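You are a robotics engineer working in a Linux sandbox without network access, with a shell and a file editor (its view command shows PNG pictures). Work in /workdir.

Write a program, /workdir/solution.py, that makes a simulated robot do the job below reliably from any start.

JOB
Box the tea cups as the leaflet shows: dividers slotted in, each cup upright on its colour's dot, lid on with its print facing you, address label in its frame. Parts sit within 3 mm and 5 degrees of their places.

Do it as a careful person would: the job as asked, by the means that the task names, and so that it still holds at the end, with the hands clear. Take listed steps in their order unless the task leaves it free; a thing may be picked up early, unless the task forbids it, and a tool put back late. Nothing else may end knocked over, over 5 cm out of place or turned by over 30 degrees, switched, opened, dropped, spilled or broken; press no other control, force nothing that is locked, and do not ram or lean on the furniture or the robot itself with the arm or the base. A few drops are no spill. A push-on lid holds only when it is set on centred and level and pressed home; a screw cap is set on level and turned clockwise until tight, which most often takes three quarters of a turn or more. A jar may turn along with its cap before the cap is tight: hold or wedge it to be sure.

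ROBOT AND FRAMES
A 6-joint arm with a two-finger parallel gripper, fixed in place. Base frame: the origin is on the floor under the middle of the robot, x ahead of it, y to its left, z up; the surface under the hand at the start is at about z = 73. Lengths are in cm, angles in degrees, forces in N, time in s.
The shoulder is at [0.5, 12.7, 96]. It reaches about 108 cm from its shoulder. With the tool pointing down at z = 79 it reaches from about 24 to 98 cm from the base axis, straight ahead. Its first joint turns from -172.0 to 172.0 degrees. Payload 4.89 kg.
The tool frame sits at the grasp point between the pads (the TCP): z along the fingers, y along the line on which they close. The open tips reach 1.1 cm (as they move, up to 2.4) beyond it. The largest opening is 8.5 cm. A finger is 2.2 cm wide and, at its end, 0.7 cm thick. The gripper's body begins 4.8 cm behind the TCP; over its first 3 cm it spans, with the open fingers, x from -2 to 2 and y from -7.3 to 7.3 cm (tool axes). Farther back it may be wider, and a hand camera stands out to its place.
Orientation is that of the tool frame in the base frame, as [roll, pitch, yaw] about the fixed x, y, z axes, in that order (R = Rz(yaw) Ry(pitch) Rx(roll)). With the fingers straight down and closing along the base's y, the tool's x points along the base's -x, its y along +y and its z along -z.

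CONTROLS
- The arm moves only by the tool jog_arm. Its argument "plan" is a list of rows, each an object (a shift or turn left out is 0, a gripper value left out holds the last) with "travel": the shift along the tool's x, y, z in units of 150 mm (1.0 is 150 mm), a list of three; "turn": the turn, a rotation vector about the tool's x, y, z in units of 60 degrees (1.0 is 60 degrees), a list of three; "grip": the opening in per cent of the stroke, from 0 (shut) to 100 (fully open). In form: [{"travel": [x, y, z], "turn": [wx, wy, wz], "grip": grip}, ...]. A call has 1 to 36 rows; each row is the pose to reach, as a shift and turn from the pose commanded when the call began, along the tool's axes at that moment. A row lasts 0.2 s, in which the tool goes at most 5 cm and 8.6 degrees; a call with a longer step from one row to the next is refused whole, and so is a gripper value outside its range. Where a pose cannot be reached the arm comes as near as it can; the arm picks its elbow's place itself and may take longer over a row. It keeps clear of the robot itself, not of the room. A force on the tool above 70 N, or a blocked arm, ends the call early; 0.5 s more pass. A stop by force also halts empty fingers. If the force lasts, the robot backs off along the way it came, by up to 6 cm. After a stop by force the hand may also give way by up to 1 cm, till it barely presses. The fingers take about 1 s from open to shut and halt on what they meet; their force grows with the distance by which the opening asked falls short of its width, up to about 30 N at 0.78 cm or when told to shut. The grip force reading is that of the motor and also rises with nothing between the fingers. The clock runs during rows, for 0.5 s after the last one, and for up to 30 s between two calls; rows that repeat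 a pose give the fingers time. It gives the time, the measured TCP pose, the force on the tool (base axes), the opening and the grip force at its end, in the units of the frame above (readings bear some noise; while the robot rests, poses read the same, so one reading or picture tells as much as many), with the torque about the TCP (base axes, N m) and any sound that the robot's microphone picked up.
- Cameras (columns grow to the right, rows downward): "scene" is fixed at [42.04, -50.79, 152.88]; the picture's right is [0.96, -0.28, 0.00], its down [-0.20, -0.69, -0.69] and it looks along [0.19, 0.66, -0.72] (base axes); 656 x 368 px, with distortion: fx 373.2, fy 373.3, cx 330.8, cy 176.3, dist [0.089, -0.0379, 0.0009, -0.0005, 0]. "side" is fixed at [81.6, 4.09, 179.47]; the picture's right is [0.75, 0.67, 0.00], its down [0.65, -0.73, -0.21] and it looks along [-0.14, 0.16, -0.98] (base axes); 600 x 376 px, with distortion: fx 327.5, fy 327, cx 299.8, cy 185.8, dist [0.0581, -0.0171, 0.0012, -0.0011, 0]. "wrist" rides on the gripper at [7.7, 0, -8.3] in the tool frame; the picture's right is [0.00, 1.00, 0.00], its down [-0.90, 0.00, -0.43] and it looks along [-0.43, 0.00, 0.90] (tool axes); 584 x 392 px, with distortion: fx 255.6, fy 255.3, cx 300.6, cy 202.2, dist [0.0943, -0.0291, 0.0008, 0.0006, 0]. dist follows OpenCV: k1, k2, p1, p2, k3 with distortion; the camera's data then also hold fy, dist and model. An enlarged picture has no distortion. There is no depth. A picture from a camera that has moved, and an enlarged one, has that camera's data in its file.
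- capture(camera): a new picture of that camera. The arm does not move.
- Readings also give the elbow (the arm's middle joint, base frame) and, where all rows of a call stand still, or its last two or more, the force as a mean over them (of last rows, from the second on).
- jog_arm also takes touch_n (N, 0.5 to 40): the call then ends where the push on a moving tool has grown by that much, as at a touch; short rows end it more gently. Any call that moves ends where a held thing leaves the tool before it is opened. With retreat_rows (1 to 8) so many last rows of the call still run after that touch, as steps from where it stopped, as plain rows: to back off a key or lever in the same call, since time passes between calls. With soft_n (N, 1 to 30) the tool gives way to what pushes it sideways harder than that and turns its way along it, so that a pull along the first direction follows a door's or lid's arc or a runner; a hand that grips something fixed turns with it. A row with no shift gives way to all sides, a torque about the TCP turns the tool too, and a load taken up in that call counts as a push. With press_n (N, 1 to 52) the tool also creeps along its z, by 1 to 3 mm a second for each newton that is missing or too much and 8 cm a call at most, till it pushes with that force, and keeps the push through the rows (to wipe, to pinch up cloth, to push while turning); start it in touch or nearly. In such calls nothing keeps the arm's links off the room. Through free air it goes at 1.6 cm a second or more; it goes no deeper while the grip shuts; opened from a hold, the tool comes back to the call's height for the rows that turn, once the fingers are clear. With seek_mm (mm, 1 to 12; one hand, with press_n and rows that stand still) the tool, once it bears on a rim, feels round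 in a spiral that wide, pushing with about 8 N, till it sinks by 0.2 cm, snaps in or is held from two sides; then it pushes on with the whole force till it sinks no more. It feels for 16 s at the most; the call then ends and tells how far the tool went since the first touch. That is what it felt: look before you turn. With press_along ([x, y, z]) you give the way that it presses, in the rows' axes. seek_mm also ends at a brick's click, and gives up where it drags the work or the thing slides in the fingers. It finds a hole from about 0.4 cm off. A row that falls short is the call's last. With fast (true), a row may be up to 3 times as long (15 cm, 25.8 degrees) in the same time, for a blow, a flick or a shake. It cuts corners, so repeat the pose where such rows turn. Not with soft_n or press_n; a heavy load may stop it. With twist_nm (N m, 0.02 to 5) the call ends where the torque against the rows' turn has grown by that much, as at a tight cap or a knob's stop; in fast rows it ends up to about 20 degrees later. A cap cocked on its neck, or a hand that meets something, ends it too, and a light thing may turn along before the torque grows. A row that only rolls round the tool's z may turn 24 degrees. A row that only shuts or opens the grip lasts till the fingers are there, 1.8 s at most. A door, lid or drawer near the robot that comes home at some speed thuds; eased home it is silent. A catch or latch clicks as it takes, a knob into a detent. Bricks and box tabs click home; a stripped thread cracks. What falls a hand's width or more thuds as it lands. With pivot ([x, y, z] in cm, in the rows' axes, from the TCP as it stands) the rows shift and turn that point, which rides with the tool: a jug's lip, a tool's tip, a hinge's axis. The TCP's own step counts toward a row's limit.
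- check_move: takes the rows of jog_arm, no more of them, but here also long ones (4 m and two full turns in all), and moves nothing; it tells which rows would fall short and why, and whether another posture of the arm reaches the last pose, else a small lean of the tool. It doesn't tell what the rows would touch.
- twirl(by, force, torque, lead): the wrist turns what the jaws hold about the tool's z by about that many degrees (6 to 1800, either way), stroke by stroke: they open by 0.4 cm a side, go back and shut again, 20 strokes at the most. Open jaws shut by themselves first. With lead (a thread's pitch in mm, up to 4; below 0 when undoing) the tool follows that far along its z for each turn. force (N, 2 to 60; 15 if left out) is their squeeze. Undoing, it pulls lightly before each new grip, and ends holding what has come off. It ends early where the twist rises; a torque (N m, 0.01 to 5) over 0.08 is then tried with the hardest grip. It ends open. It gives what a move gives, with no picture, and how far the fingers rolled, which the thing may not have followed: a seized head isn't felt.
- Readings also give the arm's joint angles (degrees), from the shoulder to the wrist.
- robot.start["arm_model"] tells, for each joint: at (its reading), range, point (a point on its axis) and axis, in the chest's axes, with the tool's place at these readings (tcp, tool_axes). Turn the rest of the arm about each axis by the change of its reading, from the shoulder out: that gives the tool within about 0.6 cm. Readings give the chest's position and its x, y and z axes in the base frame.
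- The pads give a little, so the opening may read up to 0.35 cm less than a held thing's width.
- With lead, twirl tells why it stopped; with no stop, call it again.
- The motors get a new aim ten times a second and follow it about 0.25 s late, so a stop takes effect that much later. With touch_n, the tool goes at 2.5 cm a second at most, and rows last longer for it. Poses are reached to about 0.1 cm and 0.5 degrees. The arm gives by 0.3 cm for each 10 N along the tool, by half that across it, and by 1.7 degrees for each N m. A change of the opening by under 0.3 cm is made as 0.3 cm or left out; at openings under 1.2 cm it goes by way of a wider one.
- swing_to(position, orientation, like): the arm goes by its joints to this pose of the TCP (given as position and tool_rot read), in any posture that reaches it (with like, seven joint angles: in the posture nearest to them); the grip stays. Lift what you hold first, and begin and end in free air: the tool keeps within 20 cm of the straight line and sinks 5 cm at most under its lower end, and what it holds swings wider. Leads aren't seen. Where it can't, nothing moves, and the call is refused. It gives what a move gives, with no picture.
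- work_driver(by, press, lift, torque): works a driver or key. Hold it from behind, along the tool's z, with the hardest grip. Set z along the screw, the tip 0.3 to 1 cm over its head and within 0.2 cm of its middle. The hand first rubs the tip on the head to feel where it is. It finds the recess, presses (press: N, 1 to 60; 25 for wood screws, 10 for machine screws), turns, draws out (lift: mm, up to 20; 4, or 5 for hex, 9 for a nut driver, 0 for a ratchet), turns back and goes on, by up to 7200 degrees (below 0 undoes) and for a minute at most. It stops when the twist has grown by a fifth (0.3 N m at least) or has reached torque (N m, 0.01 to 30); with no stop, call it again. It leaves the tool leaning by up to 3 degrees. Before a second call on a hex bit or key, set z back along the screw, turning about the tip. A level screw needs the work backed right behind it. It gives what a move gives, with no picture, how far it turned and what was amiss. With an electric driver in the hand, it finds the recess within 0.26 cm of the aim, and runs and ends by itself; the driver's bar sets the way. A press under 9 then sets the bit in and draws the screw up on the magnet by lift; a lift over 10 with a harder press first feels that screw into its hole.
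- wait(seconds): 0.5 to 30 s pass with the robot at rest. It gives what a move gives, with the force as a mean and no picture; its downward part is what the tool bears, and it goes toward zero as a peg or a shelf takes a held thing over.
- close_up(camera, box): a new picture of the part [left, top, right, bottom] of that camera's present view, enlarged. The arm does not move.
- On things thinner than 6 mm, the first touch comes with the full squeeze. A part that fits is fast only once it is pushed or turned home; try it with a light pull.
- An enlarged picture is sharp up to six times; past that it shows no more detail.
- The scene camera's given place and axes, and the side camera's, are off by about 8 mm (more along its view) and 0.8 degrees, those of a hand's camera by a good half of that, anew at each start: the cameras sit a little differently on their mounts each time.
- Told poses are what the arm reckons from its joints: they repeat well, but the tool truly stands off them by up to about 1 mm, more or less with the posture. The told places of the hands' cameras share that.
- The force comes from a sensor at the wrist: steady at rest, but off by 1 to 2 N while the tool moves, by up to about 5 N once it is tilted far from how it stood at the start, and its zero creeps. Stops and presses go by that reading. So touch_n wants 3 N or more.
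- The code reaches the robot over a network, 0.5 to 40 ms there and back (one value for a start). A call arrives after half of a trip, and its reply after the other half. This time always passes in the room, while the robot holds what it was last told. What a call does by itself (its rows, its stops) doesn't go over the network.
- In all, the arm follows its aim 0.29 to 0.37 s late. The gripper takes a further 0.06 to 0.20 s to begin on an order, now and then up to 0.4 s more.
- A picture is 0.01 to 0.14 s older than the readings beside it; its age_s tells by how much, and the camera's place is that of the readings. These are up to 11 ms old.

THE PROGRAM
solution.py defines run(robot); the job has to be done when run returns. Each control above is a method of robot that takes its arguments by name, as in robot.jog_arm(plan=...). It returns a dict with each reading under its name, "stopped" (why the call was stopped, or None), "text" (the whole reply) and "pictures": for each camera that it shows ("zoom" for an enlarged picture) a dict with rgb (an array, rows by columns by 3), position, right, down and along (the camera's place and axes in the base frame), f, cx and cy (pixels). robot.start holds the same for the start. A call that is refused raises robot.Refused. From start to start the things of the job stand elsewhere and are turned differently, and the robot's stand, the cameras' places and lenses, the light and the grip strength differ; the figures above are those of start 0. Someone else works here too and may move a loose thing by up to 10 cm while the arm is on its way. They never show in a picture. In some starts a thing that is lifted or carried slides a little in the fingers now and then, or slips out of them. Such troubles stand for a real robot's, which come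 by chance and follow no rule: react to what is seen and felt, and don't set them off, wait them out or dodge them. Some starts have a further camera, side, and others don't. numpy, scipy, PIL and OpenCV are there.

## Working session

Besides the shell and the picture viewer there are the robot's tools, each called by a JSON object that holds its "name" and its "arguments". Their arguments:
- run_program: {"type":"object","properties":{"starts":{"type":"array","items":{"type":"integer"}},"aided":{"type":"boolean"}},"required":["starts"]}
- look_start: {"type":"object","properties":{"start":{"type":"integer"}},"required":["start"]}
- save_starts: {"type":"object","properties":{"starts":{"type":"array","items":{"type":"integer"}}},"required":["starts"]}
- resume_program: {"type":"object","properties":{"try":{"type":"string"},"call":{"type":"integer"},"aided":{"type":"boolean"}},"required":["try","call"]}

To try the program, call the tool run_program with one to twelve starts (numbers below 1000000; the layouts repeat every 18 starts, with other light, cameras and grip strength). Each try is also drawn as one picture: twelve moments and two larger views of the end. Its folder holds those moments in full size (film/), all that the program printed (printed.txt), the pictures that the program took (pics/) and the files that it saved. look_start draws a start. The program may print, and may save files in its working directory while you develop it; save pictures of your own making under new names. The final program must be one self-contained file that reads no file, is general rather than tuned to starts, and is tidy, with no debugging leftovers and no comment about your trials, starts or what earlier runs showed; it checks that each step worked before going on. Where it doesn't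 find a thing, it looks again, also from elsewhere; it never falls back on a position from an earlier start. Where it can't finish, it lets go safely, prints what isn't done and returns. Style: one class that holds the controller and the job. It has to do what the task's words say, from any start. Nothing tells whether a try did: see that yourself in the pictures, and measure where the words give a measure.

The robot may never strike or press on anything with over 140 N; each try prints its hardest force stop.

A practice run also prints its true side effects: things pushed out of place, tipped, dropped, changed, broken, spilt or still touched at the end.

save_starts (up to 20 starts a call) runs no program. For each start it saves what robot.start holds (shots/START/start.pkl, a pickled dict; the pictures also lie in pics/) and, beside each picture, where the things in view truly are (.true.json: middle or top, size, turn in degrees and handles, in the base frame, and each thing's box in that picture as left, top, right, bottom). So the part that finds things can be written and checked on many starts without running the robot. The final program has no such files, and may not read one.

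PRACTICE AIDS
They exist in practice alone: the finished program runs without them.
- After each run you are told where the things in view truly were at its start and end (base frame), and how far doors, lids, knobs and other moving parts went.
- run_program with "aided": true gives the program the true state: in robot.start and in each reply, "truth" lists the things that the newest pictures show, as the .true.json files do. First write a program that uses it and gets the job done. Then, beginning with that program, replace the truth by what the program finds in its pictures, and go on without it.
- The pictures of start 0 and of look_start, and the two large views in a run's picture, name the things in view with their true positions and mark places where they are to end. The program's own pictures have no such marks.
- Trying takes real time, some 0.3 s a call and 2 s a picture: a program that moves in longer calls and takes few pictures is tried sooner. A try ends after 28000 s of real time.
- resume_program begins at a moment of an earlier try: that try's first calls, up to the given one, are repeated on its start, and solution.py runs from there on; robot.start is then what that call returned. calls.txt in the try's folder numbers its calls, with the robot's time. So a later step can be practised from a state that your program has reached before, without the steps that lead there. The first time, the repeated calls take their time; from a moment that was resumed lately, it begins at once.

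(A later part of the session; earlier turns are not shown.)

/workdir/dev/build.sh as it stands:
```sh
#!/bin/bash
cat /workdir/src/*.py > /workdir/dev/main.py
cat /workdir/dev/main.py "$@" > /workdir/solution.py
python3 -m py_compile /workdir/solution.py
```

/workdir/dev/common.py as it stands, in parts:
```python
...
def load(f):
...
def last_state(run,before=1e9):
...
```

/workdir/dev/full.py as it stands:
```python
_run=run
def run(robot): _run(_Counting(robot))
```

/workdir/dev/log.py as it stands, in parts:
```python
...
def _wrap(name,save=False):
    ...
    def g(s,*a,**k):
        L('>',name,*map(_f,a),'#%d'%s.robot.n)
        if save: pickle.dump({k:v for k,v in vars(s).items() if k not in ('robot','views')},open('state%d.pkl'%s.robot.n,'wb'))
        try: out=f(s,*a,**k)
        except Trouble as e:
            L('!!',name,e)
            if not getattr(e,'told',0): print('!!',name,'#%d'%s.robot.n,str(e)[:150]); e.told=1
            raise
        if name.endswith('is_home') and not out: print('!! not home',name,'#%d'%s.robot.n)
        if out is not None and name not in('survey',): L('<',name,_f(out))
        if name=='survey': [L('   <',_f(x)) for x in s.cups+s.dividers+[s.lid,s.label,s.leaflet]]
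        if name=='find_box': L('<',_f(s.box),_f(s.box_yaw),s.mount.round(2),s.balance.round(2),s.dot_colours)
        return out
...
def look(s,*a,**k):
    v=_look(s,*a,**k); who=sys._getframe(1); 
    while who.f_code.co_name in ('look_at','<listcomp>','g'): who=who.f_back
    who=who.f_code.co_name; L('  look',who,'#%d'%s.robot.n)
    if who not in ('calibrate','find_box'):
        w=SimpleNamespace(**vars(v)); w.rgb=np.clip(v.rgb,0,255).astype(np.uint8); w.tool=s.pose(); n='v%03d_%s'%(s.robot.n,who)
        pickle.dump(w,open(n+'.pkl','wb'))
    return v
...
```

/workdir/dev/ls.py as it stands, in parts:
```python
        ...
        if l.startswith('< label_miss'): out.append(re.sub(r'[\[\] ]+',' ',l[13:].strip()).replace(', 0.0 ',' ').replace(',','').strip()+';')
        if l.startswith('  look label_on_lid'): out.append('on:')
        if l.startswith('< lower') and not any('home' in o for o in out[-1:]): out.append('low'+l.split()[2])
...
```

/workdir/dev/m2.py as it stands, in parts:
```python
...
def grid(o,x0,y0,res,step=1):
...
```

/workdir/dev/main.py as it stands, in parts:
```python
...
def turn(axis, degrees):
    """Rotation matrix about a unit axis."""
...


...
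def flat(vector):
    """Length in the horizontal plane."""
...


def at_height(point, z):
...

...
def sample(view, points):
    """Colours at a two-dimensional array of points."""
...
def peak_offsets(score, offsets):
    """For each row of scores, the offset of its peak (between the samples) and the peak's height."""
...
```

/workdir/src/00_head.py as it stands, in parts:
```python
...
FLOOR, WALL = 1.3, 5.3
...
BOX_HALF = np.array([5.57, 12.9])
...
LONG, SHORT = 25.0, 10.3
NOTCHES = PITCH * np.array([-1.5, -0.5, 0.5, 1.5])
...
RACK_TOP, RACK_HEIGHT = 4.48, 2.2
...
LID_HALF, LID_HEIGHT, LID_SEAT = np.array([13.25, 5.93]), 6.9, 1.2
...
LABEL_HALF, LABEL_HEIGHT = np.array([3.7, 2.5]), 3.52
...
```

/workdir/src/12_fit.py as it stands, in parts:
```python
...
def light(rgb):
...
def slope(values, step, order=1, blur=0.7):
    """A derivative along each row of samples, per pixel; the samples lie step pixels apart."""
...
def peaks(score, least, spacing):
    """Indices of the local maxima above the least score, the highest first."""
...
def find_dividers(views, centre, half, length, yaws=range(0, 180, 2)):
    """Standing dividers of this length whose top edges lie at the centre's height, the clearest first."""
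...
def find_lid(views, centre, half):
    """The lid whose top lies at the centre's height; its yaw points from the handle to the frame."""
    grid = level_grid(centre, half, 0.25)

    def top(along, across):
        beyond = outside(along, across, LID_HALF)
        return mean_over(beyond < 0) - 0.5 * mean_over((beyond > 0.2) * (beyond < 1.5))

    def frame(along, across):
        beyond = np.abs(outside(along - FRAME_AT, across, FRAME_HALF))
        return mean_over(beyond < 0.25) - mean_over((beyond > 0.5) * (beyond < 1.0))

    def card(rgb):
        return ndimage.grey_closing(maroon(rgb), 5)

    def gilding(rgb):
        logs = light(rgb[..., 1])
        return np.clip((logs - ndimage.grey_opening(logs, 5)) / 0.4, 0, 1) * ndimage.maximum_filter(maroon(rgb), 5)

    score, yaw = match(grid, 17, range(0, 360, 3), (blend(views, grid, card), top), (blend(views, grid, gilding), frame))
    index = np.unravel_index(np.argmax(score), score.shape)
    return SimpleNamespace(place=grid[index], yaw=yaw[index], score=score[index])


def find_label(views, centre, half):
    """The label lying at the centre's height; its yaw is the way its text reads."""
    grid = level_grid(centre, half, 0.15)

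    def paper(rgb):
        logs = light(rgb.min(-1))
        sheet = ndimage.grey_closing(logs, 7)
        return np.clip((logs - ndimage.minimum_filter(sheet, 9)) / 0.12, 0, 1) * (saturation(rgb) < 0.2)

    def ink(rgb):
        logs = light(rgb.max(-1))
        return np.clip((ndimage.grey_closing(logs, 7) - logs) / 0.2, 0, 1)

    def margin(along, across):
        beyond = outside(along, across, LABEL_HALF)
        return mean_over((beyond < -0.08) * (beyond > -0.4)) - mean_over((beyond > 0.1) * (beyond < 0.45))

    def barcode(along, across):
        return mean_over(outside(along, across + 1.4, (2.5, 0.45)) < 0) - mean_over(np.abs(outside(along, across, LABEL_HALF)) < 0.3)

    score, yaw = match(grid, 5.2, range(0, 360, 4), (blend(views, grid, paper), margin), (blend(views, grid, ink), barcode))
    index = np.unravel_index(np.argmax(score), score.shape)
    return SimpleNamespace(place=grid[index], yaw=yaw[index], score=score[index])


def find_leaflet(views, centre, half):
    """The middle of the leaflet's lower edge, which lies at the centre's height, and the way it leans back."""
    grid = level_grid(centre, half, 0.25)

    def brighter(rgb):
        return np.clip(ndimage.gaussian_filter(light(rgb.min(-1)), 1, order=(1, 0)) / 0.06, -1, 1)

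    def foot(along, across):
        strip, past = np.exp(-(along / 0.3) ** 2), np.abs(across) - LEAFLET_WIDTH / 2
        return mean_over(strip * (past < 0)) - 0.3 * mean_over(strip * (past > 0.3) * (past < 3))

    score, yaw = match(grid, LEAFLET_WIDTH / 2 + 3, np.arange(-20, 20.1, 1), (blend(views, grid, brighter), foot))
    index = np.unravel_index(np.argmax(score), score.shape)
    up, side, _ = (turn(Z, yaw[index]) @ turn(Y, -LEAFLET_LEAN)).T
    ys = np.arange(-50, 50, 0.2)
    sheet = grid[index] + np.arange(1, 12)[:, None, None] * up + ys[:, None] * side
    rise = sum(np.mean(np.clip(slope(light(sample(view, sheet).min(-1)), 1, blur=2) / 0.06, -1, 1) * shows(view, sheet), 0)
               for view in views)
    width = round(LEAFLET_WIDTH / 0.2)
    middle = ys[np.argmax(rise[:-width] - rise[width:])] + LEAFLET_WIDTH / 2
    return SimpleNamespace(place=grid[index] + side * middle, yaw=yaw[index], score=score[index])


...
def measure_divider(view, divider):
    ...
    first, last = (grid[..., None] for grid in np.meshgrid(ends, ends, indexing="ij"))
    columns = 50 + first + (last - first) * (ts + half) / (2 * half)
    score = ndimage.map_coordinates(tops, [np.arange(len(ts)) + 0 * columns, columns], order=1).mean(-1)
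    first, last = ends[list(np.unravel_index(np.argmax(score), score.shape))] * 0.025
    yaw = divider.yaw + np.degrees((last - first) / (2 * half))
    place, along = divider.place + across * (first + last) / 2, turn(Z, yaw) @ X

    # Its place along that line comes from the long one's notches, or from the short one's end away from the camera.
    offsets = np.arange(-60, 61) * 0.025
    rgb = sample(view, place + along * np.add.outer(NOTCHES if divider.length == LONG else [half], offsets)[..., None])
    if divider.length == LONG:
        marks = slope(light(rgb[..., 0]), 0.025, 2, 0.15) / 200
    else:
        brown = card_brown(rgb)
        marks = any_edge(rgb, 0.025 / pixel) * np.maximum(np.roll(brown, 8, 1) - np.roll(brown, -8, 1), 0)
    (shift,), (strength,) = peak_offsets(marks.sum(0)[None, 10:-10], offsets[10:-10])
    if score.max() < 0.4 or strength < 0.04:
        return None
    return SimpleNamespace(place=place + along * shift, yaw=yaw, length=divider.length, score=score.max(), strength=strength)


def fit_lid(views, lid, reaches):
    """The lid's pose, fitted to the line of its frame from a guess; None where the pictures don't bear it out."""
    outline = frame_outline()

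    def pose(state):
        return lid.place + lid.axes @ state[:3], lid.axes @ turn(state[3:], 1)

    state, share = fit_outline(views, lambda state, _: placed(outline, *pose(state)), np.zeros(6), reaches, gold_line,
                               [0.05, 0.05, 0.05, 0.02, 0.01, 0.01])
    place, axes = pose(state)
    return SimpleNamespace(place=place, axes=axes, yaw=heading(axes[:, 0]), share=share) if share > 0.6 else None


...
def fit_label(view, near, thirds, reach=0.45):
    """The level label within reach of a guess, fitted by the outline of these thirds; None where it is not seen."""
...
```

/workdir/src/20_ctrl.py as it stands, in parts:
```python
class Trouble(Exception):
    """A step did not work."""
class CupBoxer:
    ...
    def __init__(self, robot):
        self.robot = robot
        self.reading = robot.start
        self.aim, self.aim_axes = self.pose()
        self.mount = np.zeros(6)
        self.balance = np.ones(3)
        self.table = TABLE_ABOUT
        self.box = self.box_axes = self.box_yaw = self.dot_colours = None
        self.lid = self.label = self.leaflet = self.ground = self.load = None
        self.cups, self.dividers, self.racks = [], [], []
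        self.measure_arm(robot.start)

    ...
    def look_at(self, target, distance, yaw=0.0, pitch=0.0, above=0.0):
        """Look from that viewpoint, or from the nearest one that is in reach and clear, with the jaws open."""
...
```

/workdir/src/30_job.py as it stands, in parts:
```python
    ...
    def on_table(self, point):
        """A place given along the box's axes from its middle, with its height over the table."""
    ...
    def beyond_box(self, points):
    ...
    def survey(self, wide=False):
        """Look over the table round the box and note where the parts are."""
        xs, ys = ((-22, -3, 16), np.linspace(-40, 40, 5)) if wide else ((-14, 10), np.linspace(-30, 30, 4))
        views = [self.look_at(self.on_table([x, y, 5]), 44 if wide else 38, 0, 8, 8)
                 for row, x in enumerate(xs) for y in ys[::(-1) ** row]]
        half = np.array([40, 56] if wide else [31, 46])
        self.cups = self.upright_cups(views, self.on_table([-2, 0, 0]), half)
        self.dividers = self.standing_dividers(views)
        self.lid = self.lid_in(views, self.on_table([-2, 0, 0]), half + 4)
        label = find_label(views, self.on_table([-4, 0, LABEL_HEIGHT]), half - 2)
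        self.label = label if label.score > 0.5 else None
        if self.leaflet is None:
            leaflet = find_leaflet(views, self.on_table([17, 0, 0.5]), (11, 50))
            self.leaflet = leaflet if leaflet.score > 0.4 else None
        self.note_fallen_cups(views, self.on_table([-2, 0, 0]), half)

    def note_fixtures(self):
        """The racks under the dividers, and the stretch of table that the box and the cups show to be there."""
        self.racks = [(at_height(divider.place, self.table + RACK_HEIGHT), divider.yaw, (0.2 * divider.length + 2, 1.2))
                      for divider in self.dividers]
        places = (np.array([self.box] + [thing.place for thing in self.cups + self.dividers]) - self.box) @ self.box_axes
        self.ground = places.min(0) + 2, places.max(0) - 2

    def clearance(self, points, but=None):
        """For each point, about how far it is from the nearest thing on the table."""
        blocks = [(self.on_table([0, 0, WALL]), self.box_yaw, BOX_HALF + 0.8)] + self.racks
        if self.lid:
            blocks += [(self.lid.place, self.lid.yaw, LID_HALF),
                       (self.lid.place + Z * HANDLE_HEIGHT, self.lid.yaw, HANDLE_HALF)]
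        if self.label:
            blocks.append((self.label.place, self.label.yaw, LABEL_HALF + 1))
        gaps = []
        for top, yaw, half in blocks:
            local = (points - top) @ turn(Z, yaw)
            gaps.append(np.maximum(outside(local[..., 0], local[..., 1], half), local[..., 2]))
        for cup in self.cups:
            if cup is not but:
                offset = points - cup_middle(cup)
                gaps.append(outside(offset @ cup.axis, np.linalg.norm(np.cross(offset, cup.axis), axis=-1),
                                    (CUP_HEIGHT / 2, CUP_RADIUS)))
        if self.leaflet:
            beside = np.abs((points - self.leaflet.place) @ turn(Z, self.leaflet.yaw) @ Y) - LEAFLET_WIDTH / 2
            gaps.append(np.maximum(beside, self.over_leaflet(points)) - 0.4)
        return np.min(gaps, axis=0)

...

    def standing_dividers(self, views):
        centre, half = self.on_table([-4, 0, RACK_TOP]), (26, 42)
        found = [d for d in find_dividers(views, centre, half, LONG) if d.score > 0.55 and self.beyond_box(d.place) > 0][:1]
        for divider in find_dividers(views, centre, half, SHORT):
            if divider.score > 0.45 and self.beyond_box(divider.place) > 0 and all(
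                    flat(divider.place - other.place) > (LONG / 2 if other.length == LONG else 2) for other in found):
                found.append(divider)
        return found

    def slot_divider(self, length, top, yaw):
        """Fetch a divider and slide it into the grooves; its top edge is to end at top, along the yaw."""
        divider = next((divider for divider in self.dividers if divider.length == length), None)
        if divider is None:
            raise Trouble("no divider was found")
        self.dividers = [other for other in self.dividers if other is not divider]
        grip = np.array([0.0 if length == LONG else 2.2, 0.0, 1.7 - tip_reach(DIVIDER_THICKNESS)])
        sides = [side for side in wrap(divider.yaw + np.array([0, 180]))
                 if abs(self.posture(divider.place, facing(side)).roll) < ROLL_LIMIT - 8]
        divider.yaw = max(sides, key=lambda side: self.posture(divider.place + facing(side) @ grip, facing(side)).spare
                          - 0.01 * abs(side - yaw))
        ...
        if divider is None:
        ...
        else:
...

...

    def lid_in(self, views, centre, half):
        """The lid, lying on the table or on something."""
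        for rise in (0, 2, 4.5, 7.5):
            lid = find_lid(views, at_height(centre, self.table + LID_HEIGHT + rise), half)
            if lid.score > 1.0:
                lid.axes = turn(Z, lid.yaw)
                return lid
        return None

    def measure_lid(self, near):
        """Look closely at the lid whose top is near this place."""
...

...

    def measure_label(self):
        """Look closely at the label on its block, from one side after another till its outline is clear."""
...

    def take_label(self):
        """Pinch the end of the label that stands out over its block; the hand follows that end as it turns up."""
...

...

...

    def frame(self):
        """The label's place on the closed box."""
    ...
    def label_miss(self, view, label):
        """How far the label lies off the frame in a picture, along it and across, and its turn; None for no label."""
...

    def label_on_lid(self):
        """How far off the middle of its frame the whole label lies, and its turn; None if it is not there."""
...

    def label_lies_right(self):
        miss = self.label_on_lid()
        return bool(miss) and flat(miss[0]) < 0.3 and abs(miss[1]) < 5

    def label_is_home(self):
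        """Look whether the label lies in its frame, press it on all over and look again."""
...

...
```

```bash
cd /workdir && python3 - <<'EOF'
p='src/12_fit.py'; s=open(p).read()
old=s[s.index("    offsets = np.arange(-60, 61) * 0.025\n    rgb = sample(view, place + along"):s.index('def fit_lid(')]
new='''    offsets = np.arange(-60, 61) * 0.025
    if divider.length == LONG:
        rgb = sample(view, place + along * np.add.outer(NOTCHES, offsets)[..., None])
        marks = slope(light(rgb[..., 0]), 0.025, 2, 0.15) / 200
    else:
        rgb = sample(view, place + along * (half + offsets)[:, None] + across * np.array([-0.06, 0, 0.06])[:, None, None])
        tint = rgb[..., 0] - rgb[..., 2]
        marks = -slope(tint, 0.025 / pixel, blur=1.0) / max(tint.max(), 5) / 3
    (shift,), (strength,) = peak_offsets(marks.sum(0)[None, 10:-10], offsets[10:-10])
    if score.max() < 0.4 or strength < 0.04:
        return None
    return SimpleNamespace(place=place + along * shift, yaw=yaw, length=divider.length)


'''
s=s.replace(old,new)
old=s[s.index('def find_label('):s.index('def find_leaflet(')]
new=old.replace('def find_label(','def find_labels(').replace('"""The label lying at the centre\'s height; its yaw is the way its text reads."""','"""Places where a label may lie at the centre\'s height, the clearest first; the yaw is the way its text reads."""')
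new=new.replace('''    index = np.unravel_index(np.argmax(score), score.shape)
    return SimpleNamespace(place=grid[index], yaw=yaw[index], score=score[index])
''','''    return [SimpleNamespace(place=grid[index], yaw=yaw[index], score=score[index]) for index in peaks(score, 0.3, 60)]
''')
s=s.replace(old,new)
open(p,'w').write(s)

p='src/30_job.py'; s=open(p).read()
s=s.replace('''        label = find_label(views, self.on_table([-4, 0, LABEL_HEIGHT]), half - 2)
        self.label = label if label.score > 0.5 else None
''','''        self.labels = [label for label in find_labels(views, self.on_table([-4, 0, LABEL_HEIGHT]), half - 2)[:3]
                       if label.score > 0.7]
''')
s=s.replace('''        if self.label:
            blocks.append((self.label.place, self.label.yaw, LABEL_HALF + 1))
''','''        blocks += [(label.place, label.yaw, LABEL_HALF + 1) for label in self.labels[:1]]
''')
old=s[s.index('    def measure_label('):s.index('    def take_label(')]
new='''    def see_label(self, near, distance, yaw, pitch, thirds):
        """A picture of the place from this side, and the label in it, if the outline of these thirds is clear."""
        view = self.look_at(near, distance, yaw, pitch, 4)
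        return view, next((fit_label(view, guess, thirds) for guess in find_labels([view], near, 12)), None)

    def measure_label(self):
        """Look closely at the label on its block, from one side after another till its outline is clear."""
        for guess, side in product(self.labels, ((0, 20), (0, 0), (60, 15), (-60, 15))):
            _, label = self.see_label(guess.place, 17, *side, (-1, 0))
            if label:
                return label
        raise Trouble("the label was not found")

'''
s=s.replace(old,new)
old=s[s.index('    def label_on_lid('):s.index('    def label_is_home(')]
new='''    def label_lies_right(self):
        miss = self.label_miss(*self.see_label(self.frame().place, 16, 0, 20, (-1, 0, 1)))
        return bool(miss) and flat(miss[0]) < 0.3 and abs(miss[1]) < 5

'''
s=s.replace(old,new)
old=s[s.index('    def lid_in('):s.index('    def measure_lid(')]
new='''    def lid_in(self, views, centre, half):
        """The lid, lying on the table or on something."""
        lid = max((find_lid(views, at_height(centre, self.table + LID_HEIGHT + rise), half) for rise in (0, 1.2, 3, 5, 7.5)),
                  key=lambda lid: lid.score)
        lid.axes = turn(Z, lid.yaw)
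        return lid if lid.score > 1.0 else None

'''
s=s.replace(old,new)
old=s[s.index('    def note_fixtures('):s.index('        places = (np.array([self.box]')]
new='''    def note_fixtures(self):
        """The racks under the dividers, and the stretch of table that the box and the cups show to be there."""
        self.racks = list(self.dividers)
'''
s=s.replace(old,new)
s=s.replace('''        blocks = [(self.on_table([0, 0, WALL]), self.box_yaw, BOX_HALF + 0.8)] + self.racks
''','''        blocks = [(self.on_table([0, 0, WALL]), self.box_yaw, BOX_HALF + 0.8)]
        blocks += [(at_height(rack.place, self.table + RACK_HEIGHT), rack.yaw, (0.2 * rack.length + 2, 1.2))
                   for rack in self.racks]
''')
old=s[s.index('    def standing_dividers('):s.index('    def slot_divider(')]
new='''    def standing_dividers(self, views):
        """The dividers that stand beside the box; the long one's rack is not taken for a short one."""
        def candidates(length, least):
            return [divider for divider in find_dividers(views, self.on_table([-4, 0, RACK_TOP]), (26, 42), length)
                    if divider.score > least and self.beyond_box(divider.place) > 0]

        found = candidates(LONG, 0.55)[:1]
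        long_racks = [rack for rack in found + self.racks if rack.length == LONG]
        for divider in candidates(SHORT, 0.45):
            if (all(flat(divider.place - rack.place) > LONG / 2 for rack in long_racks)
                    and all(flat(divider.place - other.place) > 2 for other in found)):
                found.append(divider)
        return found

'''
s=s.replace(old,new)
open(p,'w').write(s)
p='src/20_ctrl.py'; s=open(p).read()
s=s.replace("self.lid = self.label = self.leaflet","self.lid = self.leaflet").replace("self.cups, self.dividers, self.racks = [], [], []","self.cups, self.dividers, self.racks, self.labels = [], [], [], []")
open(p,'w').write(s)
EOF
grep -n 'self.label\b\|find_label(' src/*; sed -i 's/s.cups+s.dividers+\[s.lid,s.label,s.leaflet\]/s.cups+s.dividers+[s.lid,*s.labels,s.leaflet]/' dev/log.py; sed -i "s/'look_at','<listcomp>','g')/'look_at','see_label','<listcomp>','g')/" dev/log.py; sed -i 's/look label_on_lid/look label_lies_right/' dev/ls.py; dev/build.sh dev/log.py dev/full.py
cd dev; cat > t5.py <<'EOF'
from common import *
import time
for run in ('045_start63','045_start59','045_start62','045_start57','038_start53'):
    j=last_state(run)
    fs=sorted(glob.glob(f'/workdir/runs/{run}/v*_measure_lid.pkl'))[::3]
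    out=[]
    for f in fs:
        v=load(f); near=v.place+v.axes[:,2]*26; t=time.time()
        ls=[find_lid([v],at_height(near,j.table+LID_HEIGHT+r),24) for r in (0,1.2,3,5,7.5)]
        out.append(np.round([l.score for l in ls],2).tolist())
    print(run,out,round(time.time()-t,1))
    for f in sorted(glob.glob(f'/workdir/runs/{run}/v*_label_on_lid.pkl'))[:1]+sorted(glob.glob(f'/workdir/runs/{run}/v*_measure_label.pkl'))[:4]:
        v=load(f); z=j.table+(8.1 if 'lid' in f else LABEL_HEIGHT); near=at_height(v.place+v.axes[:,2]*16,z)
        print('   ',f[-22:],[(round(l.score,2),round(l.yaw)) for l in find_labels([v],near,12)][:3])
EOF
python3 t5.py
```

```text
045_start63 [[0.44, 0.43, 0.43, 0.41, 0.34], [1.48, 1.13, 0.8, 0.69, 0.54], [1.14, 1.57, 0.95, 0.74, 0.61]] 2.8
    /v429_label_on_lid.pkl [(np.float64(0.89), 184), (np.float64(0.79), 0), (np.float64(0.78), 92)]
    v420_measure_label.pkl [(np.float64(0.93), 268), (np.float64(0.91), 356), (np.float64(0.84), 204)]
    v422_measure_label.pkl [(np.float64(0.92), 356), (np.float64(0.89), 268), (np.float64(0.82), 204)]
    v424_measure_label.pkl [(np.float64(0.98), 272), (np.float64(0.8), 88), (np.float64(0.74), 184)]
    v426_measure_label.pkl [(np.float64(1.06), 4), (np.float64(0.78), 28), (np.float64(0.59), 108)]
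045_start59 [[1.65, 1.36, 1.06, 0.82, 0.67], [0.35, 0.35, 0.33, 0.34, 0.34], [1.63, 1.14, 0.83, 0.67, 0.55], [1.15, 1.61, 0.9, 0.69, 0.74]] 2.7
    /v356_label_on_lid.pkl [(np.float64(1.16), 272), (np.float64(0.95), 180), (np.float64(0.76), 92)]
    v336_measure_label.pkl [(np.float64(1.07), 0), (np.float64(0.9), 88), (np.float64(0.71), 4)]
045_start62 [[1.49, 1.35, 0.94, 0.85, 0.67], [0.47, 0.45, 0.32, 0.44, 0.31], [1.01, 0.88, 0.55, 0.47, 0.39], [1.08, 1.3, 0.88, 0.74, 0.66]] 3.0
    /v379_label_on_lid.pkl [(np.float64(1.18), 268), (np.float64(0.93), 180), (np.float64(0.76), 180)]
    v356_measure_label.pkl [(np.float64(1.17), 0), (np.float64(0.77), 0), (np.float64(0.73), 0)]
045_start57 [[1.51, 1.46, 0.97, 0.83, 0.74], [1.31, 1.51, 1.19, 0.93, 0.72]] 2.9
    /v406_label_on_lid.pkl [(np.float64(1.09), 268), (np.float64(0.87), 176), (np.float64(0.79), 184)]
    v383_measure_label.pkl [(np.float64(1.14), 0), (np.float64(0.83), 88), (np.float64(0.82), 0)]
038_start53 [[1.62, 1.42, 0.95, 0.87, 0.68], [1.45, 1.87, 1.34, 0.99, 0.86]] 2.8
    /v309_label_on_lid.pkl [(np.float64(0.81), 180), (np.float64(0.72), 356), (np.float64(0.63), 80)]
```

```bash
cd /workdir && python3 - <<'EOF'
p='src/30_job.py'; s=open(p).read()
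s=s.replace('''        return view, next((fit_label(view, guess, thirds) for guess in find_labels([view], near, 12)), None)
''','''        fits = (fit_label(view, guess, thirds) for guess in find_labels([view], near, 12)[:3])
        return view, next(filter(None, fits), None)
''')
open(p,'w').write(s)
EOF
dev/build.sh dev/log.py dev/full.py
```

```text
(no output)
```

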